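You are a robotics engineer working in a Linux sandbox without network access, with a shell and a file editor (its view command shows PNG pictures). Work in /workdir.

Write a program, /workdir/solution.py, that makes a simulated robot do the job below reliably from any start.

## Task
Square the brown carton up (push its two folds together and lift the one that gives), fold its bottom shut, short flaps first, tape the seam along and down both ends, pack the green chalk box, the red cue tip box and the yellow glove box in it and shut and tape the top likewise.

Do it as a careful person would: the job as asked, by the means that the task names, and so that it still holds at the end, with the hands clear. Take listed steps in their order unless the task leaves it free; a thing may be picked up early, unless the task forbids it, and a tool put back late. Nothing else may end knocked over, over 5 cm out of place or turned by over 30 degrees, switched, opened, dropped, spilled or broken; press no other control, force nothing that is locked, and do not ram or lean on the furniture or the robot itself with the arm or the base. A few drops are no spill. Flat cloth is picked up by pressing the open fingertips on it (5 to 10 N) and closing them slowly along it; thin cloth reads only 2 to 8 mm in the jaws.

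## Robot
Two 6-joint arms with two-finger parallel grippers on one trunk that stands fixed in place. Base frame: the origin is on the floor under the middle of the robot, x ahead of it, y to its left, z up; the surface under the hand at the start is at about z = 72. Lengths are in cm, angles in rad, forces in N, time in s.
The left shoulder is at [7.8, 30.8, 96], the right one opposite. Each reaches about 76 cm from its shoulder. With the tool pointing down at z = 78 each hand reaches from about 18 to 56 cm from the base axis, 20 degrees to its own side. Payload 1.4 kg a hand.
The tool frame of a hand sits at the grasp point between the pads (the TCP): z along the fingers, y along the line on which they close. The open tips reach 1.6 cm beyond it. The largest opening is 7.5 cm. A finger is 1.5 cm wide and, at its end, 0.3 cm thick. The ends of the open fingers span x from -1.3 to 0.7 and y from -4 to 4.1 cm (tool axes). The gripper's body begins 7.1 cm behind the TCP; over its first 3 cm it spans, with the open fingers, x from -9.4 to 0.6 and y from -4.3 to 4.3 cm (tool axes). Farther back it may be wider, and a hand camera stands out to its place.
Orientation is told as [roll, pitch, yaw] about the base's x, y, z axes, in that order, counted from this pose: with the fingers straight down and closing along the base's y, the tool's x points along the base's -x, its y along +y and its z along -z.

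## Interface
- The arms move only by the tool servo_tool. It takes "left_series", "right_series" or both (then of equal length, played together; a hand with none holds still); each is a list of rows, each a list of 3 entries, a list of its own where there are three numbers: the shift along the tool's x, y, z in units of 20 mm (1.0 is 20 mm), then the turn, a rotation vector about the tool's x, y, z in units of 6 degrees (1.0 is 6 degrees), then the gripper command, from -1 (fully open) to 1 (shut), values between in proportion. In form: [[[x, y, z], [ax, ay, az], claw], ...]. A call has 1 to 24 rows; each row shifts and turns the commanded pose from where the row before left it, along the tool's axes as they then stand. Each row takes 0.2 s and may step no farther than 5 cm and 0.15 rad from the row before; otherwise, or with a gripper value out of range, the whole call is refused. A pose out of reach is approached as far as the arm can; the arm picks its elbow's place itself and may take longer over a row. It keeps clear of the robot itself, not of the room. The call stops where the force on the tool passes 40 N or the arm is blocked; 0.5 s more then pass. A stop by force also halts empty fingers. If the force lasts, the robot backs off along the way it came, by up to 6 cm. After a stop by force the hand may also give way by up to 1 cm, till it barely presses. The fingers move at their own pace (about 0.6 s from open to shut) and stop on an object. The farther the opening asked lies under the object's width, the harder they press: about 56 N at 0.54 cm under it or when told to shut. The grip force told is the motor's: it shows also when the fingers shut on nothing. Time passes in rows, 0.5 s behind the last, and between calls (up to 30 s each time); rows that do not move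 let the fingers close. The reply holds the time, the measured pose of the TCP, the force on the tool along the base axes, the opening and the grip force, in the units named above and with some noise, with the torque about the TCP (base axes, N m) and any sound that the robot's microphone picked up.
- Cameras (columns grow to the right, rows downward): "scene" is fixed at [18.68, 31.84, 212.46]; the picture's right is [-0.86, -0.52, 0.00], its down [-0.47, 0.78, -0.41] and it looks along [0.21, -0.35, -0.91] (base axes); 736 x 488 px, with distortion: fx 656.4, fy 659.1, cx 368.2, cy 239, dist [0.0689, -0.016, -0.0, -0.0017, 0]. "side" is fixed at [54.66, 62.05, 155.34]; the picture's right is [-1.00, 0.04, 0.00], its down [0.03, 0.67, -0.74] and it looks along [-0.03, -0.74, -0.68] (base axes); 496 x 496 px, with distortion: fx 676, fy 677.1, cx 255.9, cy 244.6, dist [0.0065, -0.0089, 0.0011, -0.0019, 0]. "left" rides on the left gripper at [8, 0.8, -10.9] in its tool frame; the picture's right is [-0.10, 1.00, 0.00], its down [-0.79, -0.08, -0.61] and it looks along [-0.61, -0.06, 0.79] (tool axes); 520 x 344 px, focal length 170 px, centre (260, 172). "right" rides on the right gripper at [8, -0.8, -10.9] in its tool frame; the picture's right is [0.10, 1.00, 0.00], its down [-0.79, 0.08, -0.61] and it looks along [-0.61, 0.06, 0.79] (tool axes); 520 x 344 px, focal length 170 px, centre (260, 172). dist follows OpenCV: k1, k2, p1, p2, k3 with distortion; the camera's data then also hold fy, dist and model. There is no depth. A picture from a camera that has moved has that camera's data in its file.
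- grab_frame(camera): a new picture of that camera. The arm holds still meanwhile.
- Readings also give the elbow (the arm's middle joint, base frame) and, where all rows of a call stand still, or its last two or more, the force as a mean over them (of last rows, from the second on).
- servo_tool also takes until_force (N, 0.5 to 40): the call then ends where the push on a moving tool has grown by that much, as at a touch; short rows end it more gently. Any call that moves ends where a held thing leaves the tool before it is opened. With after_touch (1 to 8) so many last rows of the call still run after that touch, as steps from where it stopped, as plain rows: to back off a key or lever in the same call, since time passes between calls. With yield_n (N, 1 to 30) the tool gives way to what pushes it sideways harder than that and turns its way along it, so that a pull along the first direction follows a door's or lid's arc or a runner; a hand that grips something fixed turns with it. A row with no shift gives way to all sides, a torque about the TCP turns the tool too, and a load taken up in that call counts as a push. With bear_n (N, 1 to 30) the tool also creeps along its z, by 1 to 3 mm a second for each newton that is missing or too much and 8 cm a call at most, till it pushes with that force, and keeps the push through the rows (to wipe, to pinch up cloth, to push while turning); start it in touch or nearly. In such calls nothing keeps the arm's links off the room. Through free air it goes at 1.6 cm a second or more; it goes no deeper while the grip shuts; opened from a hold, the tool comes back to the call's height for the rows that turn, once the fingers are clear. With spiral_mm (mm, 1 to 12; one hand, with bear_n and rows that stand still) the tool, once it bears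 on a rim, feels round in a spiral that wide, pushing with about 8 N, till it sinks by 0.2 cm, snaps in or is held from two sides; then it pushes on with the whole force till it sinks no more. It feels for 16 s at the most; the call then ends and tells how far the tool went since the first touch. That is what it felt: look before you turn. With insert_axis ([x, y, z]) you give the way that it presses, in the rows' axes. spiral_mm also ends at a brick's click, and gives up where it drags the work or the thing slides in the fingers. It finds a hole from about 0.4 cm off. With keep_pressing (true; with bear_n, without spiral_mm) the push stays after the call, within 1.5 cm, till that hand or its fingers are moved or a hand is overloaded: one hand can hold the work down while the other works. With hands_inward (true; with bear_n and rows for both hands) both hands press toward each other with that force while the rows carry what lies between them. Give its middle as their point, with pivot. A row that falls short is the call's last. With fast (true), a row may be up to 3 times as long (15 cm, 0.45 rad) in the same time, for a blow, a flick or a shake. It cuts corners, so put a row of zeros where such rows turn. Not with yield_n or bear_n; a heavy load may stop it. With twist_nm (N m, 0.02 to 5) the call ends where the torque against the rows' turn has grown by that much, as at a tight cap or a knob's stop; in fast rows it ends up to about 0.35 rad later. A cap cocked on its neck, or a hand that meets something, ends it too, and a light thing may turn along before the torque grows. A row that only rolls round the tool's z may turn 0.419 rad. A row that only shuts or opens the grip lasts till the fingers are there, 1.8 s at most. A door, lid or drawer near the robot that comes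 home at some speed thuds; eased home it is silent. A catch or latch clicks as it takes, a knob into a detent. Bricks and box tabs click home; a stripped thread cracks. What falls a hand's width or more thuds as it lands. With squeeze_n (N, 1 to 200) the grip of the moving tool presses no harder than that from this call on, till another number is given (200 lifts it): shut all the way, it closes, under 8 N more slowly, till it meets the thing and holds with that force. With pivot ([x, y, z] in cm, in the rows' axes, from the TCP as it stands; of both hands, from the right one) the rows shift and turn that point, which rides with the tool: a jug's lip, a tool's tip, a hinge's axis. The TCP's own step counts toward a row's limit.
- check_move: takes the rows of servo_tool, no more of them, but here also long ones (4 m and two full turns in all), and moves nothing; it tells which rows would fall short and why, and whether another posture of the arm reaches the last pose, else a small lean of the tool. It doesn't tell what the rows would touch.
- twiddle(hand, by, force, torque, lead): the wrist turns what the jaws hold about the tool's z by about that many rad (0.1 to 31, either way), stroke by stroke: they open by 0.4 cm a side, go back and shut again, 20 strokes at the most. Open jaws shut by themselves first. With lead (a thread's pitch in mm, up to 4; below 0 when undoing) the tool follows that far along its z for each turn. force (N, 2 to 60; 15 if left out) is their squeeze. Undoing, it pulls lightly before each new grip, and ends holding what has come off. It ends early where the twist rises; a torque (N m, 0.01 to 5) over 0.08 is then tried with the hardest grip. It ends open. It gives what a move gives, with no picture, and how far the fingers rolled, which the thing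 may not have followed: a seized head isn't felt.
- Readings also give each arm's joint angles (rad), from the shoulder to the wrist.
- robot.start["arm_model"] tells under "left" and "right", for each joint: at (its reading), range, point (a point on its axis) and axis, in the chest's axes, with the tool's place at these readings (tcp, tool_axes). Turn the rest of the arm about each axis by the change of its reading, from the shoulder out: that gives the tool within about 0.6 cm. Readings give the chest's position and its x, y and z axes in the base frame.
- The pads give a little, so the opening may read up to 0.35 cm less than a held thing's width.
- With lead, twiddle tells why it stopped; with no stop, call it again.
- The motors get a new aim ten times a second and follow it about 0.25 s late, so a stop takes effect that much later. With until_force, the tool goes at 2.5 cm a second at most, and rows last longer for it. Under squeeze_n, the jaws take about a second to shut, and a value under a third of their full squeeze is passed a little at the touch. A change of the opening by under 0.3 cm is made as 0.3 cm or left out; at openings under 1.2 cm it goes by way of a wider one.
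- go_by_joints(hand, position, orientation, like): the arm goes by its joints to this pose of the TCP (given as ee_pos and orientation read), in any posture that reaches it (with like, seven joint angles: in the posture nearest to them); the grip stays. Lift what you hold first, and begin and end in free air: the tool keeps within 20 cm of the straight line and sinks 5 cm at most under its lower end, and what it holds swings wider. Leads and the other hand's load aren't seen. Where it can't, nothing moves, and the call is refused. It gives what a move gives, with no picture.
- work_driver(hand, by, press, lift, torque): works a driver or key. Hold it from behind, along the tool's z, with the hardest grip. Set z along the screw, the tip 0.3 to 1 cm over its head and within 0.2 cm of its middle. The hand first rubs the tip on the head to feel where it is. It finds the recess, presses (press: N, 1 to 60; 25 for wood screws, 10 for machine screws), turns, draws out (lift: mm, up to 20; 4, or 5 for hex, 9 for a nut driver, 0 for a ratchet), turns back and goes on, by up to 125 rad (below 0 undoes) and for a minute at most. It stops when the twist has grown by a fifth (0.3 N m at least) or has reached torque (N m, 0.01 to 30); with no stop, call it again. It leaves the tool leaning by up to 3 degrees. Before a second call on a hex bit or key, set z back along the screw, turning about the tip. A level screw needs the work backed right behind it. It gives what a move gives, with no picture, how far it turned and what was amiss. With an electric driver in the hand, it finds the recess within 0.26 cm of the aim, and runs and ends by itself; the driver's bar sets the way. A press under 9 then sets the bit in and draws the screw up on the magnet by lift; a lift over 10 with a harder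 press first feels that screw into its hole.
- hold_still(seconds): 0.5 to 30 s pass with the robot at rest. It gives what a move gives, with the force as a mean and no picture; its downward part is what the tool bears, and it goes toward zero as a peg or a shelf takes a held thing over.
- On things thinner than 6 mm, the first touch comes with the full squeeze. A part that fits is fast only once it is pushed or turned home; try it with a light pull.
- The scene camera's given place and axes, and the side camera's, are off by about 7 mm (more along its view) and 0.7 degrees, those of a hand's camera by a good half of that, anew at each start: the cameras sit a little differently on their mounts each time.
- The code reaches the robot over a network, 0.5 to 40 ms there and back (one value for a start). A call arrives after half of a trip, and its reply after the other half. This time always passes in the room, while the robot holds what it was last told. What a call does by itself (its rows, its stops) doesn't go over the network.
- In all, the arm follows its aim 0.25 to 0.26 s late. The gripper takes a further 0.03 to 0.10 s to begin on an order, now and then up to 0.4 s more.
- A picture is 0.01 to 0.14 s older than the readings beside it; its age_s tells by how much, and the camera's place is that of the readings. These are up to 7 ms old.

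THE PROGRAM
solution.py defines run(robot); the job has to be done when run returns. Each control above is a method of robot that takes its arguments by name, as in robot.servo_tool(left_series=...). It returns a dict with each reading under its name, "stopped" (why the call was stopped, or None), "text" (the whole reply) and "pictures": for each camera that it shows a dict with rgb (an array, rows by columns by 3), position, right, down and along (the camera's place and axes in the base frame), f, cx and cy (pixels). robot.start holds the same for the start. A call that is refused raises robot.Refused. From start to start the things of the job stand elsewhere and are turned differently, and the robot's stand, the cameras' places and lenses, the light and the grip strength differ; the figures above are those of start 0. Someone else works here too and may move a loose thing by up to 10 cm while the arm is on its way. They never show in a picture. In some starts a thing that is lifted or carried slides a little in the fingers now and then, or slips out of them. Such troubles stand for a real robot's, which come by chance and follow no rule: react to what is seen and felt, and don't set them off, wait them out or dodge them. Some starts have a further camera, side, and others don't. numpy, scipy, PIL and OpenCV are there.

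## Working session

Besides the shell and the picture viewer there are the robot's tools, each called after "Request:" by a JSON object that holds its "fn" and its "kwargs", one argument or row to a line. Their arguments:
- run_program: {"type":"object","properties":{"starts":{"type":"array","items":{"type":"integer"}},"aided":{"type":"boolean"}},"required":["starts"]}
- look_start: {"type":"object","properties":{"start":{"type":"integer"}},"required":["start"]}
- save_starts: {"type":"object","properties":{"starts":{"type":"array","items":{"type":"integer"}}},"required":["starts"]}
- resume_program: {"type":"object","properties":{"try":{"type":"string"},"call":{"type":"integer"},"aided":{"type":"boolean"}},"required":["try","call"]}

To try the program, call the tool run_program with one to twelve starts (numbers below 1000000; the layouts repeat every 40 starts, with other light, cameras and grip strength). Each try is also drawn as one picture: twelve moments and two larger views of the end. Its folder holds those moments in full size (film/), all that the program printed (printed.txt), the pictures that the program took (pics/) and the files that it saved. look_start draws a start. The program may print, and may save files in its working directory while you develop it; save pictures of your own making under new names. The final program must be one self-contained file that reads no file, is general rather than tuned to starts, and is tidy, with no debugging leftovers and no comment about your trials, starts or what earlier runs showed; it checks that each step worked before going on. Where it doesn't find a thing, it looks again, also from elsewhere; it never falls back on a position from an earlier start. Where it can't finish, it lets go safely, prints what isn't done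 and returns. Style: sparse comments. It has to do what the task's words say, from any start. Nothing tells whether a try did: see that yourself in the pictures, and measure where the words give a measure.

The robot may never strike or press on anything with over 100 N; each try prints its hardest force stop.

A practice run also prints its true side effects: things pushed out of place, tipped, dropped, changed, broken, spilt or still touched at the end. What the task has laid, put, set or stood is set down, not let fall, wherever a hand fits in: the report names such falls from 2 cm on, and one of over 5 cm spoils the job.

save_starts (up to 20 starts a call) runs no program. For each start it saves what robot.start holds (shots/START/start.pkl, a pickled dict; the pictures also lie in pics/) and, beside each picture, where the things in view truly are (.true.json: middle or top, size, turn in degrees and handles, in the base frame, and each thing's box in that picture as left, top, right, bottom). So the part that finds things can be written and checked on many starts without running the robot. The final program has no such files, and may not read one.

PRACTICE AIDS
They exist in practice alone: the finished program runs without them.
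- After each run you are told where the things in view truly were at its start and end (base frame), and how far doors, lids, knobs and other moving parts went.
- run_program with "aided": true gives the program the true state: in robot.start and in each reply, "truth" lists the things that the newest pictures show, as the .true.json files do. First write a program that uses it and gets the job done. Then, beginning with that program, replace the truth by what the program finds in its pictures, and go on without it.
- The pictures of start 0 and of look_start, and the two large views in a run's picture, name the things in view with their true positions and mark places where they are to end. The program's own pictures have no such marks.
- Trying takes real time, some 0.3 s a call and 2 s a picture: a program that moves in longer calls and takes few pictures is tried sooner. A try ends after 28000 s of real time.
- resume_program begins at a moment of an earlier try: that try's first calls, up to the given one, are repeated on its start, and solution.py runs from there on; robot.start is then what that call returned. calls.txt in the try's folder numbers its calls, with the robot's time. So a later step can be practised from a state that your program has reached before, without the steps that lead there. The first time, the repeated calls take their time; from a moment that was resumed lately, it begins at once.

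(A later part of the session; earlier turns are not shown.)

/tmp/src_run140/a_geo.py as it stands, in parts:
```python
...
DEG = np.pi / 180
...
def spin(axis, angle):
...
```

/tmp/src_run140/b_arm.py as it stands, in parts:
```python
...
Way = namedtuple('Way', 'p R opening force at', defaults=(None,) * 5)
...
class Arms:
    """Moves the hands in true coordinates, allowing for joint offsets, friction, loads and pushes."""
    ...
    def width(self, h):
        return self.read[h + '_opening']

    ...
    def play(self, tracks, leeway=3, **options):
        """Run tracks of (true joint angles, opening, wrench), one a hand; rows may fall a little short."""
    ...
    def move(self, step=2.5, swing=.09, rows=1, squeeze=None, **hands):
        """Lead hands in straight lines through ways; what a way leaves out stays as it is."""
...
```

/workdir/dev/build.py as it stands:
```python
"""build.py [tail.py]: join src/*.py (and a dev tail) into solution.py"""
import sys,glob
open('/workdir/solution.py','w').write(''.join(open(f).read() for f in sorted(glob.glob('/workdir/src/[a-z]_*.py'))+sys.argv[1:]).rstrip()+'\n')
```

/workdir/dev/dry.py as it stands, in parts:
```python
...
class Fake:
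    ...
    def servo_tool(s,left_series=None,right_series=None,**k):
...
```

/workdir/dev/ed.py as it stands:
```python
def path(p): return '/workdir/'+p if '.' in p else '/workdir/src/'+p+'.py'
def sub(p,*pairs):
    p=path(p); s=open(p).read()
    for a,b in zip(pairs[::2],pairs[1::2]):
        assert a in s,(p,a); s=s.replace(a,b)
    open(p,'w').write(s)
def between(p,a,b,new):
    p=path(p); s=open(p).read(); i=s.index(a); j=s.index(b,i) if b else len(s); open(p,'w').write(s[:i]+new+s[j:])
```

```bash
cd /workdir; sed -n 112,130p runs/140_start388/calls.txt | tr '\n' ';'; cat > solution.py <<'E'
import numpy as np
from scipy.spatial.transform import Rotation
np.set_printoptions(precision=2,suppress=True,linewidth=200)
h='right'
def pose(r): return np.array(r[h+'_ee_pos']), Rotation.from_euler('xyz',r[h+'_orientation']).as_matrix()*[-1,1,-1]
def say(tag,r):
    p,R=pose(r); w=r[h+'_opening']
    print(tag,'tip',p+R@[0,-w/2,1.6],'z',R[:,2],'yz%.2f'%R[2,1],'w',w,'F',np.round(r[h+'_force']),'M',r[h+'_moment'],(r.get('stopped') or '')[11:85])
def run(robot):
    r=robot.start; say('start',r); p,R=pose(r); claw=1-r[h+'_opening']/3.75
    for k in range(5):
        r=robot.servo_tool(right_series=[[(R.T@[0,0,.5]/2).tolist(),[0,0,0],claw]]*5); say('up',r)
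        if r['stopped']: break
E
cat > /tmp/e5.py <<'E'
import cv2,numpy as np,glob
P='/workdir/runs/140_start382/pics/'; F=sorted(glob.glob(P+'7[3-9]*_right.png'))[-6:]
print([f[-13:] for f in F])
ims=[cv2.imread(f) for f in F]; ims+=[0*ims[0]]*(6-len(ims))
cv2.imwrite('/workdir/v/a.jpg',np.vstack([np.hstack(ims[:3]),np.hstack(ims[3:])]))
E
python3 /tmp/e5.py
```

```text
112 210.9 s servo_tool;113 212.0 s servo_tool;114 214.0 s servo_tool;115 214.8 s go_by_joints;116 215.6 s go_by_joints;117 216.7 s servo_tool;118 218.1 s servo_tool;119 219.6 s servo_tool;120 220.7 s servo_tool;121 220.7 s grab_frame;122 220.7 s grab_frame;123 220.8 s grab_frame;124 223.2 s go_by_joints;125 224.5 s servo_tool;126 226.0 s hold_still;127 227.4 s servo_tool;128 229.1 s servo_tool;129 230.7 s servo_tool;130 231.7 s servo_tool;['744_right.png', '749_right.png', '754_right.png', '763_right.png', '767_right.png', '777_right.png']
```

View /workdir/v/a.jpg

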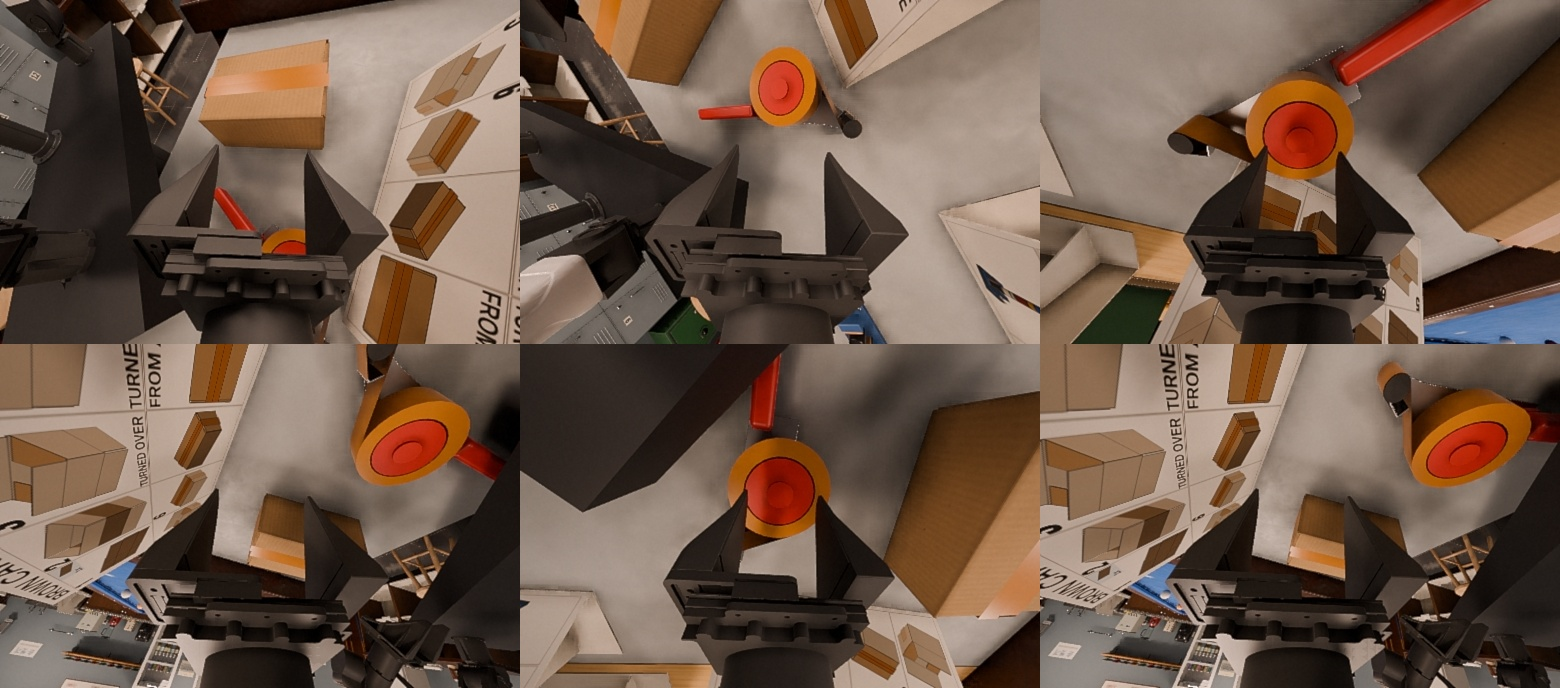

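Request:
{"fn": "resume_program", "kwargs": {
  "try": "140_start388",
  "call": 109
}}

```text
start 388: the program ran to its end; ended at 209 s after 1 calls; force stops 1, the hardest at 40 N; side effects: pack table is still touched; prize glove is still touched; picture: runs/141_start388/film.png
truly, at the start (base frame, cm): brown carton middle [30.7, -6.8, 72.2], turned -137.0 degrees; green chalk box middle [43.7, 15.2, 73.4], turned 71.0 degrees; brown carton inside top [27.7, -3.5, 79.8], turned -137.0 degrees; red cue tip box middle [50.3, -0.6, 73.5], turned -171.0 degrees; yellow glove box middle [63.3, 4.1, 73.7], turned -8.0 degrees; brown carton left bottom flap middle [27.5, 1.8, 72.8], turned to 0.0 degrees (shut 90.0, open 0.0); brown carton front bottom flap middle [24.7, -0.3, 72.2], turned to 0.0 degrees (shut 90.0, open 0.0); brown carton left wall middle [33.3, -4.4, 72.8], turned to 2.0 degrees (shut 90.0, open 0.0); brown carton back wall middle [19.7, -17.0, 73.1], turned to 178.0 degrees (shut 90.0, open 0.0); brown carton back bottom flap middle [13.7, -10.5, 73.1], turned to 0.0 degrees (shut 90.0, open 0.0); brown carton back top flap middle [25.8, -23.5, 73.1], turned to 0.0 degrees (shut 90.0, open 0.0); brown carton front top flap middle [36.8, -13.3, 72.2], turned to 0.0 degrees (shut 90.0, open 0.0); brown carton left top flap middle [39.1, -10.6, 72.8], turned to 0.0 degrees (shut 90.0, open 0.0); carton leaflet middle [53.5, -33.5, 85.3], turned -141.0 degrees; red tape gun middle [13.8, -44.3, 74.9], turned -22.0 degrees
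truly, at the end (base frame, cm): brown carton middle [30.7, -6.8, 72.2], turned -137.0 degrees; green chalk box middle [42.9, 18.4, 73.4], turned 72.0 degrees; brown carton inside top [27.7, -3.5, 79.8], turned -137.0 degrees; red cue tip box middle [51.5, 12.3, 73.5], turned 143.0 degrees; yellow glove box middle [66.4, -5.1, 75.0], turned -12.0 degrees; carton leaflet middle [53.5, -33.5, 85.3], turned -141.0 degrees; brown carton left top flap middle [39.1, -10.6, 72.8], turned to 0.0 degrees (shut 90.0, open 0.0); brown carton front top flap middle [36.8, -13.3, 72.2], turned to 0.0 degrees (shut 90.0, open 0.0); brown carton left wall middle [33.3, -4.4, 72.8], turned to 2.0 degrees (shut 90.0, open 0.0); brown carton left bottom flap middle [27.5, 1.8, 72.8], turned to 0.0 degrees (shut 90.0, open 0.0); brown carton front bottom flap middle [24.7, -0.3, 72.2], turned to 0.0 degrees (shut 90.0, open 0.0)
truly, parts that move: brown carton left bottom flap turns from 90 (shut) to 0 (open) degrees: 0 at the start, 0 to 0 on the way, 0 at the end; brown carton front bottom flap turns from 90 (shut) to 0 (open) degrees: 0 at the start, 0 to 0 on the way, 0 at the end; brown carton left wall turns from 90 (shut) to 0 (open) degrees: 2 at the start, 2 to 2 on the way, 2 at the end; brown carton back wall turns from 90 (shut) to 0 (open) degrees: 178 at the start, 178 to 178 on the way, 178 at the end; brown carton back bottom flap turns from 90 (shut) to 0 (open) degrees: 0 at the start, 0 to 0 on the way, 0 at the end; brown carton back top flap turns from 90 (shut) to 0 (open) degrees: 0 at the start, 0 to 0 on the way, 0 at the end; brown carton front top flap turns from 90 (shut) to 0 (open) degrees: 0 at the start, 0 to 0 on the way, 0 at the end; brown carton left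 top flap turns from 90 (shut) to 0 (open) degrees: 0 at the start, 0 to 0 on the way, 0 at the end
start tip [70.57 -9.88 70.98] z [ 0.68 -0.27 -0.68] yz0.68 w 0.0 F [ 6.  3. -4.] M [-0.69, 1.15, -0.68] 
up tip [70.54 -9.85 71.  ] z [ 0.68 -0.27 -0.68] yz0.68 w 0.0 F [ 9.  3. -3.] M [-0.69, 1.12, -0.63] row 5 (right hand): the arm was blocked (hand on something outside); the c
```

```bash
cd /workdir; cat > solution.py <<'E'
import numpy as np
from scipy.spatial.transform import Rotation
np.set_printoptions(precision=2,suppress=True,linewidth=200)
h='right'
def pose(r): return np.array(r[h+'_ee_pos']), Rotation.from_euler('xyz',r[h+'_orientation']).as_matrix()*[-1,1,-1]
def say(tag,r):
    p,R=pose(r); w=r[h+'_opening']
    print(tag,p+R@[0,-w/2,1.6],'zz%.2f xz%.2f'%(R[2,2],R[2,0]),'F',np.round(r[h+'_force']),'M%.1f'%np.linalg.norm(r[h+'_moment']),(r.get('stopped') or '')[11:17],(r.get('stopped') or '')[34:76])
def run(robot):
    r=robot.start; z0=pose(r)[0][2]
    def do(tag,shift,turn,n):
        nonlocal r
        r=robot.servo_tool(right_series=[[(np.array(shift)/2/n).tolist(),(np.array(turn)/6/n).tolist(),1]]*n,pivot=[0,0,1.6]); say(tag,r)
    for tag in ('back','roll+','roll-','steep','flat','yaw+','yaw-'):
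        p,R=pose(r); up=R.T@[0,0,1.]; ax=np.cross([0,0,1.],-up); ax/=np.linalg.norm(ax)
        if tag=='back': do(tag,[0,0,-4],[0,0,0],12)
        else: do(tag,1.5*up,{'roll+':[0,0,25],'roll-':[0,0,-45],'steep':25*ax,'flat':-40*ax,'yaw+':25*up,'yaw-':-45*up}[tag],12)
        p,R=pose(r); do('  up',R.T@[0,0,2.5],[0,0,0],6)
        if pose(r)[0][2]>z0+1.2: print('FREE'); return
E
```

```text
(no output)
```

Request:
{"fn": "resume_program", "kwargs": {
  "try": "140_start388",
  "call": 109
}}

```text
start 388: the program ran to its end; ended at 222 s after 6 calls; force stops 1, the hardest at 40 N; side effects: none; picture: runs/142_start388/film.png
truly, at the start (base frame, cm): brown carton middle [30.7, -6.8, 72.2], turned -137.0 degrees; green chalk box middle [43.7, 15.2, 73.4], turned 71.0 degrees; brown carton inside top [27.7, -3.5, 79.8], turned -137.0 degrees; red cue tip box middle [50.3, -0.6, 73.5], turned -171.0 degrees; yellow glove box middle [63.3, 4.1, 73.7], turned -8.0 degrees; brown carton left bottom flap middle [27.5, 1.8, 72.8], turned to 0.0 degrees (shut 90.0, open 0.0); brown carton front bottom flap middle [24.7, -0.3, 72.2], turned to 0.0 degrees (shut 90.0, open 0.0); brown carton left wall middle [33.3, -4.4, 72.8], turned to 2.0 degrees (shut 90.0, open 0.0); brown carton back wall middle [19.7, -17.0, 73.1], turned to 178.0 degrees (shut 90.0, open 0.0); brown carton back bottom flap middle [13.7, -10.5, 73.1], turned to 0.0 degrees (shut 90.0, open 0.0); brown carton back top flap middle [25.8, -23.5, 73.1], turned to 0.0 degrees (shut 90.0, open 0.0); brown carton front top flap middle [36.8, -13.3, 72.2], turned to 0.0 degrees (shut 90.0, open 0.0); brown carton left top flap middle [39.1, -10.6, 72.8], turned to 0.0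 degrees (shut 90.0, open 0.0); carton leaflet middle [53.5, -33.5, 85.3], turned -141.0 degrees; red tape gun middle [13.8, -44.3, 74.9], turned -22.0 degrees
truly, at the end (base frame, cm): brown carton middle [30.7, -6.8, 72.2], turned -137.0 degrees; green chalk box middle [42.9, 18.4, 73.4], turned 72.0 degrees; brown carton inside top [27.7, -3.5, 79.8], turned -137.0 degrees; red cue tip box middle [51.5, 12.3, 73.5], turned 143.0 degrees; yellow glove box middle [66.5, -3.5, 74.8], turned -13.0 degrees; brown carton left top flap middle [39.1, -10.6, 72.8], turned to 0.0 degrees (shut 90.0, open 0.0); carton leaflet middle [53.5, -33.5, 85.3], turned -141.0 degrees; brown carton front top flap middle [36.8, -13.3, 72.2], turned to 0.0 degrees (shut 90.0, open 0.0); brown carton left wall middle [33.3, -4.4, 72.8], turned to 2.0 degrees (shut 90.0, open 0.0); brown carton left bottom flap middle [27.5, 1.8, 72.8], turned to 0.0 degrees (shut 90.0, open 0.0); brown carton front bottom flap middle [24.7, -0.3, 72.2], turned to 0.0 degrees (shut 90.0, open 0.0); brown carton back top flap middle [25.8, -23.5, 73.1], turned to 0.0 degrees (shut 90.0, open 0.0)
truly, parts that move: brown carton left bottom flap turns from 90 (shut) to 0 (open) degrees: 0 at the start, 0 to 0 on the way, 0 at the end; brown carton front bottom flap turns from 90 (shut) to 0 (open) degrees: 0 at the start, 0 to 0 on the way, 0 at the end; brown carton left wall turns from 90 (shut) to 0 (open) degrees: 2 at the start, 2 to 2 on the way, 2 at the end; brown carton back wall turns from 90 (shut) to 0 (open) degrees: 178 at the start, 178 to 178 on the way, 178 at the end; brown carton back bottom flap turns from 90 (shut) to 0 (open) degrees: 0 at the start, 0 to 0 on the way, 0 at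 the end; brown carton back top flap turns from 90 (shut) to 0 (open) degrees: 0 at the start, 0 to 0 on the way, 0 at the end; brown carton front top flap turns from 90 (shut) to 0 (open) degrees: 0 at the start, 0 to 0 on the way, 0 at the end; brown carton left top flap turns from 90 (shut) to 0 (open) degrees: 0 at the start, 0 to 0 on the way, 0 at the end
back [70.46 -9.71 70.93] zz-0.65 xz-0.26 F [ 8.  2. -4.] M1.9 row 9   force on the tool passed its limit at 40 
  up [70.48 -9.76 70.95] zz-0.65 xz-0.26 F [ 7.  3. -4.] M1.9 row 6   arm was blocked (hand on something outsid
roll+ [70.49 -9.84 70.9 ] zz-0.64 xz-0.22 F [13.  6. -5.] M2.4 row 12 e arm was blocked (hand on something outsi
  up [70.5  -9.87 70.92] zz-0.64 xz-0.22 F [11.  6. -5.] M2.4 row 6   arm was blocked (hand on something outsid
roll- [70.57 -9.65 71.36] zz-0.62 xz-0.67 F [ 1.  0. -2.] M0.1  
  up [69.94 -9.78 72.37] zz-0.65 xz-0.68 F [ 4.  3. -4.] M0.2  
FREE
```

```bash
cd /workdir; cat > /tmp/e6.py <<'E'
from ed import sub
sub('b_arm', '''    def let_go(self):
''', '''    def twist_free(self, h):
        """Lift shut fingertips off the table; if they have caught on it, roll them loose."""
        low = self.pose(h)[0][2]
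        for roll in (0, -35, 35, -45):
            p, R = self.pose(h)
            if p[2] > low + 1:
                return
            with suppress(Trouble):
                self.move(step=.4, swing=.06, **{h: Way(p + 2.5 * Z, R @ spin(2, roll * DEG), force=0 * Z)})

    def let_go(self):
''')
sub('f_steps', '''            arms.move(step=.9, **{h: [Way(force=-box.pressure * Z), Way(force=box.pressure * (.45 * pull - Z)), Way(p + shift)]})
            arms.move(**{h: [Way(force=-5 * Z), Way(p + shift + .7 * Z, force=0 * Z), Way(p + shift + 3 * Z)]})
''', '''            down, drag = -box.pressure * Z, .45 * box.pressure * pull
            try:
                arms.move(step=.9, **{h: [Way(force=down), Way(force=down + drag), Way(p + shift)]})
                arms.move(**{h: [Way(force=-5 * Z), Way(p + shift + .7 * Z, force=0 * Z), Way(p + shift + 3 * Z)]})
            except Trouble:
                if arms.pose(h)[0][2] < p[2] - 1.3:
                    arms.twist_free(h)
                raise
''')
E
dev/py /tmp/e6.py; python3 dev/build.py; cp solution.py solution_c31b_plain.bak; cat >> solution.py <<'E'


def run(robot):
    np.set_printoptions(precision=2, suppress=True)
    arms = Arms(robot); play = arms.play
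    def told(*a, **k):
        why = ''
        try: return play(*a, **k)
        except Trouble as e:
            why = str(e)[11:85]; raise
        finally:
            p, R = arms.pose('right'); print(p, R[2], arms.width('right'), why)
    arms.play = told
    arms.twist_free('right'); print('let go'); arms.let_go()
E
python3 -m py_compile solution.py && echo ok
```

```text
ok
```

Request:
{"fn": "resume_program", "kwargs": {
  "try": "140_start388",
  "call": 109
}}

```text
start 388: the program ran to its end; ended at 224 s after 8 calls; force stops 0; side effects: none; picture: runs/143_start388/film.png
truly, at the start (base frame, cm): brown carton middle [30.7, -6.8, 72.2], turned -137.0 degrees; green chalk box middle [43.7, 15.2, 73.4], turned 71.0 degrees; brown carton inside top [27.7, -3.5, 79.8], turned -137.0 degrees; red cue tip box middle [50.3, -0.6, 73.5], turned -171.0 degrees; yellow glove box middle [63.3, 4.1, 73.7], turned -8.0 degrees; brown carton left bottom flap middle [27.5, 1.8, 72.8], turned to 0.0 degrees (shut 90.0, open 0.0); brown carton front bottom flap middle [24.7, -0.3, 72.2], turned to 0.0 degrees (shut 90.0, open 0.0); brown carton left wall middle [33.3, -4.4, 72.8], turned to 2.0 degrees (shut 90.0, open 0.0); brown carton back wall middle [19.7, -17.0, 73.1], turned to 178.0 degrees (shut 90.0, open 0.0); brown carton back bottom flap middle [13.7, -10.5, 73.1], turned to 0.0 degrees (shut 90.0, open 0.0); brown carton back top flap middle [25.8, -23.5, 73.1], turned to 0.0 degrees (shut 90.0, open 0.0); brown carton front top flap middle [36.8, -13.3, 72.2], turned to 0.0 degrees (shut 90.0, open 0.0); brown carton left top flap middle [39.1, -10.6, 72.8], turned to 0.0 degrees (shut 90.0, open 0.0); carton leaflet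 middle [53.5, -33.5, 85.3], turned -141.0 degrees; red tape gun middle [13.8, -44.3, 74.9], turned -22.0 degrees
truly, at the end (base frame, cm): brown carton middle [30.7, -6.8, 72.2], turned -137.0 degrees; green chalk box middle [42.9, 18.4, 73.4], turned 72.0 degrees; brown carton inside top [27.7, -3.5, 79.8], turned -137.0 degrees; red cue tip box middle [51.5, 12.3, 73.5], turned 143.0 degrees; yellow glove box middle [66.7, -4.5, 74.8], turned -14.0 degrees; brown carton left top flap middle [39.1, -10.6, 72.8], turned to 0.0 degrees (shut 90.0, open 0.0); brown carton front top flap middle [36.8, -13.3, 72.2], turned to 0.0 degrees (shut 90.0, open 0.0); carton leaflet middle [53.5, -33.5, 85.3], turned -141.0 degrees; brown carton left wall middle [33.3, -4.4, 72.8], turned to 2.0 degrees (shut 90.0, open 0.0); brown carton left bottom flap middle [27.5, 1.8, 72.8], turned to 0.0 degrees (shut 90.0, open 0.0); brown carton front bottom flap middle [24.7, -0.3, 72.2], turned to 0.0 degrees (shut 90.0, open 0.0); brown carton back top flap middle [25.8, -23.5, 73.1], turned to 0.0 degrees (shut 90.0, open 0.0); brown carton back wall middle [19.7, -17.0, 73.1], turned to 178.0 degrees (shut 90.0, open 0.0)
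truly, parts that move: brown carton left bottom flap turns from 90 (shut) to 0 (open) degrees: 0 at the start, 0 to 0 on the way, 0 at the end; brown carton front bottom flap turns from 90 (shut) to 0 (open) degrees: 0 at the start, 0 to 0 on the way, 0 at the end; brown carton left wall turns from 90 (shut) to 0 (open) degrees: 2 at the start, 2 to 2 on the way, 2 at the end; brown carton back wall turns from 90 (shut) to 0 (open) degrees: 178 at the start, 178 to 178 on the way, 178 at the end; brown carton back bottom flap turns from 90 (shut) to 0 (open) degrees: 0 at the start, 0 to 0 on the way, 0 at the end; brown carton back top flap turns from 90 (shut) to 0 (open) degrees: 0 at the start, 0 to 0 on the way, 0 at the end; brown carton front top flap turns from 90 (shut) to 0 (open) degrees: 0 at the start, 0 to 0 on the way, 0 at the end; brown carton left top flap turns from 90 (shut) to 0 (open) degrees: 0 at the start, 0 to 0 on the way, 0 at the end
[69.44 -9.4  72.18] [-0.27  0.68 -0.68] 0.0 row 7 (right hand): the arm was blocked (hand on something outside); the c
[68.03 -9.91 71.16] [-0.62  0.34 -0.7 ] 0.0 
[ 67.29 -10.08  72.7 ] [-0.34  0.62 -0.71] 0.0 
[ 66.87 -10.44  74.04] [-0.67  0.19 -0.72] 0.0 
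let go
[ 66.76 -10.54  73.73] [-0.67  0.19 -0.72] 0.0 
[ 66.77 -10.52  73.72] [-0.67  0.19 -0.72] 0.0 
[ 66.74 -10.55  73.57] [-0.67  0.19 -0.72] 3.51 
[63.55 -8.95 79.14] [-0.67  0.18 -0.72] 3.51
```

```bash
cd /workdir; cat dev/all.sh | head -12; timeout 170 dev/all.sh 2 28 2>&1 | tail -4 | cut -c1-250; python3 dev/build.py; cmp solution.py solution_c31b_plain.bak && python3 -m py_compile solution.py && diff solution_run140.bak solution.py | wc -l; awk 'length>130' solution.py | wc -l
```

```text
#!/bin/bash
# all.sh UPTO starts... : dry runs on both cpus
cd /workdir; export UPTO=$1; shift; printf '%s\n' "$@" | xargs -P2 -n1 dev/py dev/dry.py 2>&1 | sort -n
28 ok t164 pics30 cpu79  
23
0
```

Request:
{"fn": "run_program", "kwargs": {
  "starts": [393,394,395,396,397,398,399,400,401,402]
}}

```text
start 393: the program ran to its end; ended at 1262 s after 685 calls; force stops 0; side effects: none; picture: runs/144_start393/film.png
truly, at the start (base frame, cm): brown carton middle [39.3, -13.5, 72.2], turned -143.0 degrees; green chalk box middle [47.2, 11.3, 73.4], turned 172.0 degrees; brown carton inside top [36.7, -9.9, 79.8], turned -143.0 degrees; red cue tip box middle [53.0, 0.1, 73.5], turned -112.0 degrees; yellow glove box middle [72.0, -15.2, 73.7], turned 66.0 degrees; brown carton back wall middle [27.3, -22.4, 73.1], turned to 178.0 degrees (shut 90.0, open 0.0); brown carton back top flap middle [32.6, -29.5, 73.1], turned to 0.0 degrees (shut 90.0, open 0.0); brown carton left wall middle [42.2, -11.4, 72.8], turned to 2.0 degrees (shut 90.0, open 0.0); brown carton front top flap middle [44.7, -20.6, 72.2], turned to 0.0 degrees (shut 90.0, open 0.0); brown carton left top flap middle [47.2, -18.2, 72.8], turned to 0.0 degrees (shut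 90.0, open 0.0); brown carton back bottom flap middle [22.0, -15.3, 73.1], turned to 0.0 degrees (shut 90.0, open 0.0); brown carton front bottom flap middle [34.0, -6.3, 72.2], turned to 0.0 degrees (shut 90.0, open 0.0); brown carton left bottom flap middle [37.1, -4.6, 72.8], turned to 0.0 degrees (shut 90.0, open 0.0); red tape gun middle [17.2, -38.7, 74.9], turned -43.0 degrees; carton leaflet middle [51.3, -49.7, 85.3], turned -147.0 degrees
truly, at the end (base frame, cm): brown carton middle [37.3, -11.9, 77.2], turned 137.0 degrees; green chalk box middle [46.6, -5.4, 74.1], turned 143.0 degrees; brown carton inside top [42.5, -6.2, 72.8], turned 137.0 degrees; red cue tip box middle [43.5, -10.8, 74.2], turned -43.0 degrees; yellow glove box middle [42.5, -5.5, 77.1], turned 49.0 degrees; brown carton right top flap middle [37.0, -1.0, 81.9], turned to 90.0 degrees (shut 90.0, open 0.0); brown carton front top flap middle [39.9, -9.1, 82.3], turned to 90.3 degrees (shut 90.0, open 0.0); red tape gun middle [17.5, -37.8, 74.9], turned -52.0 degrees; brown carton right wall middle [34.2, 1.6, 77.2], turned to 88.0 degrees (shut 90.0, open 0.0); brown carton left top flap middle [47.6, -11.2, 81.9], turned to 90.0 degrees (shut 90.0, open 0.0); brown carton back top flap middle [44.8, -3.1, 82.3], turned to 90.3 degrees (shut 90.0, open 0.0); carton leaflet middle [51.3, -49.7, 85.3], turned -147.0 degrees; brown carton back wall middle [47.4, -0.3, 77.2], turned to 92.0 degrees (shut 90.0, open 0.0); brown carton left wall middle [50.5, -13.7, 77.2], turned to 88.0 degrees (shut 90.0, open 0.0); brown carton front bottom flap middle [39.9, -9.1, 72.2], turned to 90.0 degrees (shut 90.0, open 0.0); brown carton left bottom flap middle [47.6, -11.2, 72.5], turned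 to 89.7 degrees (shut 90.0, open 0.0)
truly, parts that move: brown carton back wall turns from 90 (shut) to 0 (open) degrees: 178 at the start, 45 to 178 on the way, 92 at the end; brown carton back top flap turns from 90 (shut) to 0 (open) degrees: 0 at the start, 0 to 90.3 on the way, 90.3 at the end; brown carton left wall turns from 90 (shut) to 0 (open) degrees: 2 at the start, 2 to 135 on the way, 88 at the end; brown carton front top flap turns from 90 (shut) to 0 (open) degrees: 0 at the start, -1.1 to 90.3 on the way, 90.3 at the end; brown carton left top flap turns from 90 (shut) to 0 (open) degrees: 0 at the start, 0 to 144.1 on the way, 90 at the end; brown carton back bottom flap turns from 90 (shut) to 0 (open) degrees: 0 at the start, -1.2 to 90.5 on the way, 90 at the end; brown carton front bottom flap turns from 90 (shut) to 0 (open) degrees: 0 at the start, -1.5 to 90.4 on the way, 90 at the end; brown carton left bottom flap turns from 90 (shut) to 0 (open) degrees: 0 at the start, -2.2 to 151.9 on the way, 89.7 at the end
The carton is packed and taped.

start 394: the program ran to its end; ended at 1348 s after 732 calls; force stops 0; side effects: none; picture: runs/144_start394/film.png
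truly, at the start (base frame, cm): brown carton middle [40.1, -26.9, 72.2], turned -153.0 degrees; green chalk box middle [47.8, -0.5, 73.4], turned 106.0 degrees; brown carton inside top [38.1, -22.9, 79.8], turned -153.0 degrees; red cue tip box middle [57.8, -12.2, 73.5], turned -124.0 degrees; yellow glove box middle [67.6, -18.3, 73.7], turned 138.0 degrees; brown carton back top flap middle [30.7, -41.5, 73.1], turned to 0.0 degrees (shut 90.0, open 0.0); brown carton back wall middle [26.7, -33.6, 73.1], turned to 178.0 degrees (shut 90.0, open 0.0); brown carton front top flap middle [44.1, -34.8, 72.2], turned to 0.0 degrees (shut 90.0, open 0.0); brown carton left top flap middle [47.1, -32.9, 72.8], turned to 0.0 degrees (shut 90.0, open 0.0); brown carton left wall middle [43.3, -25.3, 72.8], turned to 2.0 degrees (shut 90.0, open 0.0); brown carton back bottom flap middle [22.7, -25.6, 73.1], turned to 0.0 degrees (shut 90.0, open 0.0); red tape gun middle [25.3, -54.6, 74.9], turned -33.0 degrees; brown carton front bottom flap middle [36.2, -18.9, 72.2], turned to 0.0 degrees (shut 90.0, open 0.0); brown carton left bottom flap middle [39.5, -17.7, 72.8], turned to 0.0 degrees (shut 90.0, open 0.0); carton leaflet middle [67.1, -46.9, 85.3], turned -136.0 degrees
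truly, at the end (base frame, cm): brown carton middle [47.7, -5.2, 77.2], turned -47.0 degrees; green chalk box middle [46.0, -9.9, 74.0], turned -45.0 degrees; brown carton inside top [42.1, -10.5, 72.8], turned -47.0 degrees; red cue tip box middle [42.4, -15.2, 74.2], turned -47.0 degrees; yellow glove box middle [41.6, -10.3, 77.1], turned -135.0 degrees; brown carton back top flap middle [39.7, -13.6, 82.3], turned to 90.3 degrees (shut 90.0, open 0.0); brown carton right top flap middle [47.3, -16.2, 81.9], turned to 90.0 degrees (shut 90.0, open 0.0); brown carton back wall middle [36.9, -16.2, 77.2], turned to 92.2 degrees (shut 90.0, open 0.0); brown carton left top flap middle [37.4, -5.3, 81.8], turned to 91.6 degrees (shut 90.0, open 0.0); brown carton front top flap middle [45.0, -7.9, 82.3], turned to 90.2 degrees (shut 90.0, open 0.0); brown carton right wall middle [50.0, -18.9, 77.2], turned to 87.8 degrees (shut 90.0, open 0.0); brown carton left wall middle [34.6, -2.6, 77.2], turned to 87.8 degrees (shut 90.0, open 0.0); brown carton back bottom flap middle [39.7, -13.6, 72.2], turned to 90.0 degrees (shut 90.0, open 0.0); red tape gun middle [25.9, -53.9, 74.9], turned -46.0 degrees; brown carton left bottom flap middle [37.4, -5.3, 72.5], turned to 89.7 degrees (shut 90.0, open 0.0); brown carton front bottom flap middle [45.0, -7.9, 72.2], turned to 90.0 degrees (shut 90.0, open 0.0)
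truly, parts that move: brown carton back top flap turns from 90 (shut) to 0 (open) degrees: 0 at the start, -1.6 to 90.3 on the way, 90.3 at the end; brown carton back wall turns from 90 (shut) to 0 (open) degrees: 178 at the start, 45 to 178 on the way, 92.2 at the end; brown carton front top flap turns from 90 (shut) to 0 (open) degrees: 0 at the start, 0 to 90.3 on the way, 90.2 at the end; brown carton left top flap turns from 90 (shut) to 0 (open) degrees: 0 at the start, -1.7 to 154.6 on the way, 91.6 at the end; brown carton left wall turns from 90 (shut) to 0 (open) degrees: 2 at the start, 2 to 135 on the way, 87.8 at the end; brown carton back bottom flap turns from 90 (shut) to 0 (open) degrees: 0 at the start, -5.8 to 90.4 on the way, 90 at the end; brown carton front bottom flap turns from 90 (shut) to 0 (open) degrees: 0 at the start, -1.1 to 90.4 on the way, 90 at the end; brown carton left bottom flap turns from 90 (shut) to 0 (open) degrees: 0 at the start, 0 to 153.4 on the way, 89.7 at the end
The carton is packed and taped.

start 395: the program ran to its end; ended at 1916 s after 1051 calls; force stops 0; side effects: none; picture: runs/144_start395/film.png
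truly, at the start (base frame, cm): brown carton middle [38.5, -11.7, 72.2], turned -135.0 degrees; green chalk box middle [46.5, 18.0, 73.4], turned -167.0 degrees; brown carton inside top [35.4, -8.5, 79.8], turned -135.0 degrees; red cue tip box middle [65.9, -2.3, 73.5], turned -114.0 degrees; yellow glove box middle [52.9, 3.7, 73.7], turned -156.0 degrees; brown carton left wall middle [41.0, -9.2, 72.8], turned to 2.0 degrees (shut 90.0, open 0.0); brown carton back wall middle [27.9, -22.3, 73.1], turned to 178.0 degrees (shut 90.0, open 0.0); brown carton front top flap middle [44.8, -17.9, 72.2], turned to 0.0 degrees (shut 90.0, open 0.0); brown carton left top flap middle [47.0, -15.2, 72.8], turned to 0.0 degrees (shut 90.0, open 0.0); brown carton back top flap middle [34.2, -28.5, 73.1], turned to 0.0 degrees (shut 90.0, open 0.0); brown carton front bottom flap middle [32.3, -5.4, 72.2], turned to 0.0 degrees (shut 90.0, open 0.0); brown carton left bottom flap middle [35.0, -3.2, 72.8], turned to 0.0 degrees (shut 90.0, open 0.0); brown carton back bottom flap middle [21.7, -16.0, 73.1], turned to 0.0 degrees (shut 90.0, open 0.0); carton leaflet middle [57.2, -40.9, 85.3], turned -135.0 degrees; red tape gun middle [9.1, -35.2, 74.9], turned -45.0 degrees
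truly, at the end (base frame, cm): brown carton middle [37.7, -12.5, 77.2], turned 138.0 degrees; green chalk box middle [48.0, -6.9, 74.1], turned 138.0 degrees; brown carton inside top [42.9, -6.8, 72.8], turned 138.0 degrees; red cue tip box middle [43.8, -11.9, 74.2], turned -40.0 degrees; yellow glove box middle [43.0, -7.1, 77.3], turned -128.0 degrees; brown carton right top flap middle [37.3, -1.6, 81.8], turned to 92.0 degrees (shut 90.0, open 0.0); brown carton front top flap middle [40.3, -9.7, 82.3], turned to 90.3 degrees (shut 90.0, open 0.0); brown carton right wall middle [34.4, 0.9, 77.2], turned to 87.8 degrees (shut 90.0, open 0.0); brown carton back top flap middle [45.1, -3.6, 82.3], turned to 90.3 degrees (shut 90.0, open 0.0); brown carton left top flap middle [48.0, -11.7, 81.9], turned to 90.0 degrees (shut 90.0, open 0.0); red tape gun middle [11.6, -36.8, 74.9], turned -49.0 degrees; carton leaflet middle [57.2, -40.9, 85.3], turned -135.0 degrees; brown carton back wall middle [47.7, -0.8, 77.2], turned to 92.2 degrees (shut 90.0, open 0.0); brown carton left wall middle [51.0, -14.1, 77.2], turned to 87.8 degrees (shut 90.0, open 0.0); brown carton front bottom flap middle [40.3, -9.7, 72.2], turned to 90.0 degrees (shut 90.0, open 0.0); brown carton left bottom flap middle [48.0, -11.7, 72.5], turned to 89.7 degrees (shut 90.0, open 0.0)
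truly, parts that move: brown carton left wall turns from 90 (shut) to 0 (open) degrees: 2 at the start, 2 to 135 on the way, 87.8 at the end; brown carton back wall turns from 90 (shut) to 0 (open) degrees: 178 at the start, 45 to 178 on the way, 92.2 at the end; brown carton front top flap turns from 90 (shut) to 0 (open) degrees: 0 at the start, -4.9 to 90.3 on the way, 90.3 at the end; brown carton left top flap turns from 90 (shut) to 0 (open) degrees: 0 at the start, -0.1 to 144.1 on the way, 90 at the end; brown carton back top flap turns from 90 (shut) to 0 (open) degrees: 0 at the start, -0.9 to 90.3 on the way, 90.3 at the end; brown carton front bottom flap turns from 90 (shut) to 0 (open) degrees: 0 at the start, -3.9 to 90.3 on the way, 90 at the end; brown carton left bottom flap turns from 90 (shut) to 0 (open) degrees: 0 at the start, -1.4 to 152.4 on the way, 89.7 at the end; brown carton back bottom flap turns from 90 (shut) to 0 (open) degrees: 0 at the start, -1.3 to 90.4 on the way, 90 at the end
Trouble: a flap does not go down
The carton is packed and taped.

start 396: the program ran to its end; ended at 1277 s after 707 calls; force stops 0; side effects: none; picture: runs/144_start396/film.png
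truly, at the start (base frame, cm): brown carton middle [39.8, -19.3, 72.2], turned -144.0 degrees; green chalk box middle [48.5, 2.5, 73.4], turned 143.0 degrees; brown carton inside top [37.2, -15.7, 79.8], turned -144.0 degrees; red cue tip box middle [59.4, -10.9, 73.5], turned 78.0 degrees; yellow glove box middle [70.9, -17.2, 73.7], turned -11.0 degrees; brown carton back wall middle [27.8, -28.2, 73.1], turned to 178.0 degrees (shut 90.0, open 0.0); brown carton back bottom flap middle [22.5, -21.0, 73.1], turned to 0.0 degrees (shut 90.0, open 0.0); brown carton back top flap middle [33.0, -35.3, 73.1], turned to 0.0 degrees (shut 90.0, open 0.0); brown carton left wall middle [42.7, -17.2, 72.8], turned to 2.0 degrees (shut 90.0, open 0.0); brown carton left bottom flap middle [37.6, -10.3, 72.8], turned to 0.0 degrees (shut 90.0, open 0.0); brown carton front bottom flap middle [34.6, -12.1, 72.2], turned to 0.0 degrees (shut 90.0, open 0.0); brown carton front top flap middle [45.1, -26.4, 72.2], turned to 0.0 degrees (shut 90.0, open 0.0); brown carton left top flap middle [47.7, -24.0, 72.8], turned to 0.0 degrees (shut 90.0, open 0.0); red tape gun middle [19.8, -50.8, 74.9], turned -60.0 degrees; carton leaflet middle [56.7, -56.7, 85.3], turned -142.0 degrees
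truly, at the end (base frame, cm): brown carton middle [38.3, -16.9, 77.2], turned 135.0 degrees; green chalk box middle [47.6, -10.5, 74.0], turned 146.0 degrees; brown carton inside top [43.7, -11.5, 72.8], turned 135.0 degrees; red cue tip box middle [44.1, -15.6, 74.2], turned -39.0 degrees; yellow glove box middle [43.1, -11.2, 77.1], turned 49.0 degrees; brown carton front top flap middle [41.0, -14.2, 82.3], turned to 90.3 degrees (shut 90.0, open 0.0); brown carton left top flap middle [48.6, -16.6, 81.9], turned to 90.1 degrees (shut 90.0, open 0.0); brown carton right top flap middle [38.4, -6.0, 81.7], turned to 93.8 degrees (shut 90.0, open 0.0); brown carton back top flap middle [46.0, -8.4, 82.3], turned to 90.3 degrees (shut 90.0, open 0.0); brown carton left wall middle [51.4, -19.2, 77.2], turned to 87.8 degrees (shut 90.0, open 0.0); brown carton right wall middle [35.6, -3.4, 77.2], turned to 87.8 degrees (shut 90.0, open 0.0); brown carton front bottom flap middle [41.0, -14.2, 72.2], turned to 90.0 degrees (shut 90.0, open 0.0); red tape gun middle [20.0, -50.6, 74.9], turned -61.0 degrees; brown carton left bottom flap middle [48.6, -16.6, 72.5], turned to 89.7 degrees (shut 90.0, open 0.0); brown carton back wall middle [48.7, -5.7, 77.2], turned to 92.2 degrees (shut 90.0, open 0.0); carton leaflet middle [56.7, -56.7, 85.3], turned -142.0 degrees
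truly, parts that move: brown carton back wall turns from 90 (shut) to 0 (open) degrees: 178 at the start, 45 to 178 on the way, 92.2 at the end; brown carton back bottom flap turns from 90 (shut) to 0 (open) degrees: 0 at the start, -0.8 to 90.4 on the way, 90 at the end; brown carton back top flap turns from 90 (shut) to 0 (open) degrees: 0 at the start, -0.3 to 90.4 on the way, 90.3 at the end; brown carton left wall turns from 90 (shut) to 0 (open) degrees: 2 at the start, 2 to 135 on the way, 87.8 at the end; brown carton left bottom flap turns from 90 (shut) to 0 (open) degrees: 0 at the start, -0.9 to 150.4 on the way, 89.7 at the end; brown carton front bottom flap turns from 90 (shut) to 0 (open) degrees: 0 at the start, -3 to 90.4 on the way, 90 at the end; brown carton front top flap turns from 90 (shut) to 0 (open) degrees: 0 at the start, -1.5 to 90.3 on the way, 90.3 at the end; brown carton left top flap turns from 90 (shut) to 0 (open) degrees: 0 at the start, 0 to 144.1 on the way, 90.1 at the end
The carton is packed and taped.

start 397: the program ran to its end; ended at 1300 s after 706 calls; force stops 1, the hardest at 40 N; side effects: none; picture: runs/144_start397/film.png
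truly, at the start (base frame, cm): brown carton middle [45.4, -3.1, 72.2], turned -119.0 degrees; green chalk box middle [51.0, 24.0, 73.4], turned -164.0 degrees; brown carton inside top [41.5, -1.0, 79.8], turned -119.0 degrees; red cue tip box middle [60.1, 17.5, 73.5], turned -132.0 degrees; yellow glove box middle [69.3, 3.4, 73.7], turned 151.0 degrees; brown carton back bottom flap middle [30.4, -12.0, 73.1], turned to 0.0 degrees (shut 90.0, open 0.0); brown carton back wall middle [38.2, -16.3, 73.1], turned to 178.0 degrees (shut 90.0, open 0.0); brown carton back top flap middle [46.0, -20.6, 73.1], turned to 0.0 degrees (shut 90.0, open 0.0); brown carton front bottom flap middle [37.7, 1.1, 72.2], turned to 0.0 degrees (shut 90.0, open 0.0); red tape gun middle [19.0, -29.0, 74.9], turned -33.0 degrees; brown carton left bottom flap middle [39.7, 4.0, 72.8], turned to 0.0 degrees (shut 90.0, open 0.0); brown carton left wall middle [47.1, -0.1, 72.8], turned to 2.0 degrees (shut 90.0, open 0.0); brown carton front top flap middle [53.2, -7.4, 72.2], turned to 0.0 degrees (shut 90.0, open 0.0); brown carton left top flap middle [54.6, -4.2, 72.8], turned to 0.0 degrees (shut 90.0, open 0.0); carton leaflet middle [69.4, -28.1, 85.3], turned -129.0 degrees
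truly, at the end (base frame, cm): brown carton middle [36.7, -10.6, 77.2], turned 137.0 degrees; green chalk box middle [45.5, -4.0, 74.0], turned 138.0 degrees; brown carton inside top [41.9, -5.0, 72.8], turned 137.0 degrees; red cue tip box middle [41.5, -9.3, 74.1], turned 139.0 degrees; yellow glove box middle [41.1, -5.4, 77.2], turned 45.0 degrees; brown carton right top flap middle [36.5, 0.3, 81.8], turned to 92.0 degrees (shut 90.0, open 0.0); red tape gun middle [19.3, -28.6, 74.9], turned -37.0 degrees; brown carton back top flap middle [44.2, -1.8, 82.3], turned to 90.3 degrees (shut 90.0, open 0.0); brown carton right wall middle [33.6, 2.9, 77.2], turned to 87.8 degrees (shut 90.0, open 0.0); brown carton front top flap middle [39.3, -7.8, 82.3], turned to 90.3 degrees (shut 90.0, open 0.0); brown carton left top flap middle [47.0, -10.0, 81.9], turned to 90.0 degrees (shut 90.0, open 0.0); brown carton back wall middle [46.8, 0.9, 77.2], turned to 92.2 degrees (shut 90.0, open 0.0); brown carton left wall middle [49.9, -12.5, 77.2], turned to 87.8 degrees (shut 90.0, open 0.0); brown carton back bottom flap middle [44.2, -1.8, 72.2], turned to 90.0 degrees (shut 90.0, open 0.0); brown carton front bottom flap middle [39.3, -7.8, 72.2], turned to 90.0 degrees (shut 90.0, open 0.0); brown carton left bottom flap middle [47.0, -10.0, 72.5], turned to 89.7 degrees (shut 90.0, open 0.0)
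truly, parts that move: brown carton back bottom flap turns from 90 (shut) to 0 (open) degrees: 0 at the start, -10.6 to 90.5 on the way, 90 at the end; brown carton back wall turns from 90 (shut) to 0 (open) degrees: 178 at the start, 45 to 178 on the way, 92.2 at the end; brown carton back top flap turns from 90 (shut) to 0 (open) degrees: 0 at the start, 0 to 90.3 on the way, 90.3 at the end; brown carton front bottom flap turns from 90 (shut) to 0 (open) degrees: 0 at the start, -10.5 to 90.5 on the way, 90 at the end; brown carton left bottom flap turns from 90 (shut) to 0 (open) degrees: 0 at the start, -1.5 to 157.5 on the way, 89.7 at the end; brown carton left wall turns from 90 (shut) to 0 (open) degrees: 2 at the start, 2 to 135 on the way, 87.8 at the end; brown carton front top flap turns from 90 (shut) to 0 (open) degrees: 0 at the start, -0.1 to 90.3 on the way, 90.3 at the end; brown carton left top flap turns from 90 (shut) to 0 (open) degrees: 0 at the start, -0.2 to 144 on the way, 90 at the end
Trouble: stopped in row 10 (left hand): the force on the tool passed its limit at 40 N (the readings are from after the stop); the commanded pose is now the measured one
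Trouble: the fingers do not get over an end wall
The carton is packed and taped.

start 398: the program ran to its end; ended at 1296 s after 752 calls; force stops 0; side effects: none; picture: runs/144_start398/film.png
truly, at the start (base frame, cm): brown carton middle [33.1, -2.6, 72.2], turned -123.0 degrees; green chalk box middle [46.8, 14.9, 73.4], turned -79.0 degrees; brown carton inside top [29.4, -0.2, 79.8], turned -123.0 degrees; red cue tip box middle [60.6, 9.8, 73.5], turned -77.0 degrees; yellow glove box middle [54.8, -7.7, 73.7], turned 135.0 degrees; brown carton left bottom flap middle [27.9, 4.9, 72.8], turned to 0.0 degrees (shut 90.0, open 0.0); brown carton left wall middle [35.0, 0.3, 72.8], turned to 2.0 degrees (shut 90.0, open 0.0); brown carton back wall middle [25.0, -15.2, 73.1], turned to 178.0 degrees (shut 90.0, open 0.0); brown carton back top flap middle [32.5, -20.0, 73.1], turned to 0.0 degrees (shut 90.0, open 0.0); brown carton front bottom flap middle [25.7, 2.2, 72.2], turned to 0.0 degrees (shut 90.0, open 0.0); brown carton left top flap middle [42.2, -4.3, 72.8], turned to 0.0 degrees (shut 90.0, open 0.0); brown carton back bottom flap middle [17.5, -10.4, 73.1], turned to 0.0 degrees (shut 90.0, open 0.0); brown carton front top flap middle [40.6, -7.4, 72.2], turned to 0.0 degrees (shut 90.0, open 0.0); red tape gun middle [19.0, -32.5, 74.9], turned -36.0 degrees; carton leaflet middle [62.1, -29.9, 85.3], turned -131.0 degrees
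truly, at the end (base frame, cm): brown carton middle [38.8, -18.5, 77.3], turned 142.0 degrees; green chalk box middle [47.3, -11.5, 74.1], turned -37.0 degrees; brown carton inside top [43.5, -12.5, 72.8], turned 142.0 degrees; red cue tip box middle [44.8, -17.5, 74.2], turned -40.0 degrees; yellow glove box middle [20.6, -36.9, 73.7], turned -41.0 degrees; brown carton right top flap middle [34.5, -5.4, 85.7], turned to 0.4 degrees (shut 90.0, open 0.0); red tape gun middle [34.7, -44.2, 74.9], turned -69.0 degrees; brown carton front top flap middle [38.8, -18.5, 86.1], turned to 0.5 degrees (shut 90.0, open 0.0); brown carton right wall middle [34.5, -5.3, 77.3], turned to 87.4 degrees (shut 90.0, open 0.0); cracked collar middle [0.4, -58.3, 72.9], turned -135.0 degrees; brown carton back top flap middle [47.8, -6.1, 86.1], turned to 1.3 degrees (shut 90.0, open 0.0); brown carton right bottom flap middle [37.6, -7.6, 72.6], turned to 89.9 degrees (shut 90.0, open 0.0); white collar middle [-6.7, -51.3, 72.9], turned -135.0 degrees; brown carton front bottom flap middle [41.1, -15.5, 72.2], turned to 89.9 degrees (shut 90.0, open 0.0); brown carton back wall middle [47.8, -6.1, 77.2], turned to 92.6 degrees (shut 90.0, open 0.0); brown carton back bottom flap middle [45.4, -9.1, 72.2], turned to 90.2 degrees (shut 90.0, open 0.0)
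truly, parts that move: brown carton left bottom flap turns from 90 (shut) to 0 (open) degrees: 0 at the start, -2.3 to 153.1 on the way, 89.9 at the end; brown carton left wall turns from 90 (shut) to 0 (open) degrees: 2 at the start, 2 to 135 on the way, 87.4 at the end; brown carton back wall turns from 90 (shut) to 0 (open) degrees: 178 at the start, 45 to 178 on the way, 92.6 at the end; brown carton back top flap turns from 90 (shut) to 0 (open) degrees: 0 at the start, -0.1 to 8.8 on the way, 1.3 at the end; brown carton front bottom flap turns from 90 (shut) to 0 (open) degrees: 0 at the start, -3 to 90.3 on the way, 89.9 at the end; brown carton left top flap turns from 90 (shut) to 0 (open) degrees: 0 at the start, 0 to 1.1 on the way, 0.5 at the end; brown carton back bottom flap turns from 90 (shut) to 0 (open) degrees: 0 at the start, -1.4 to 90.3 on the way, 90.2 at the end; brown carton front top flap turns from 90 (shut) to 0 (open) degrees: 0 at the start, 0 to 5.2 on the way, 0.5 at the end
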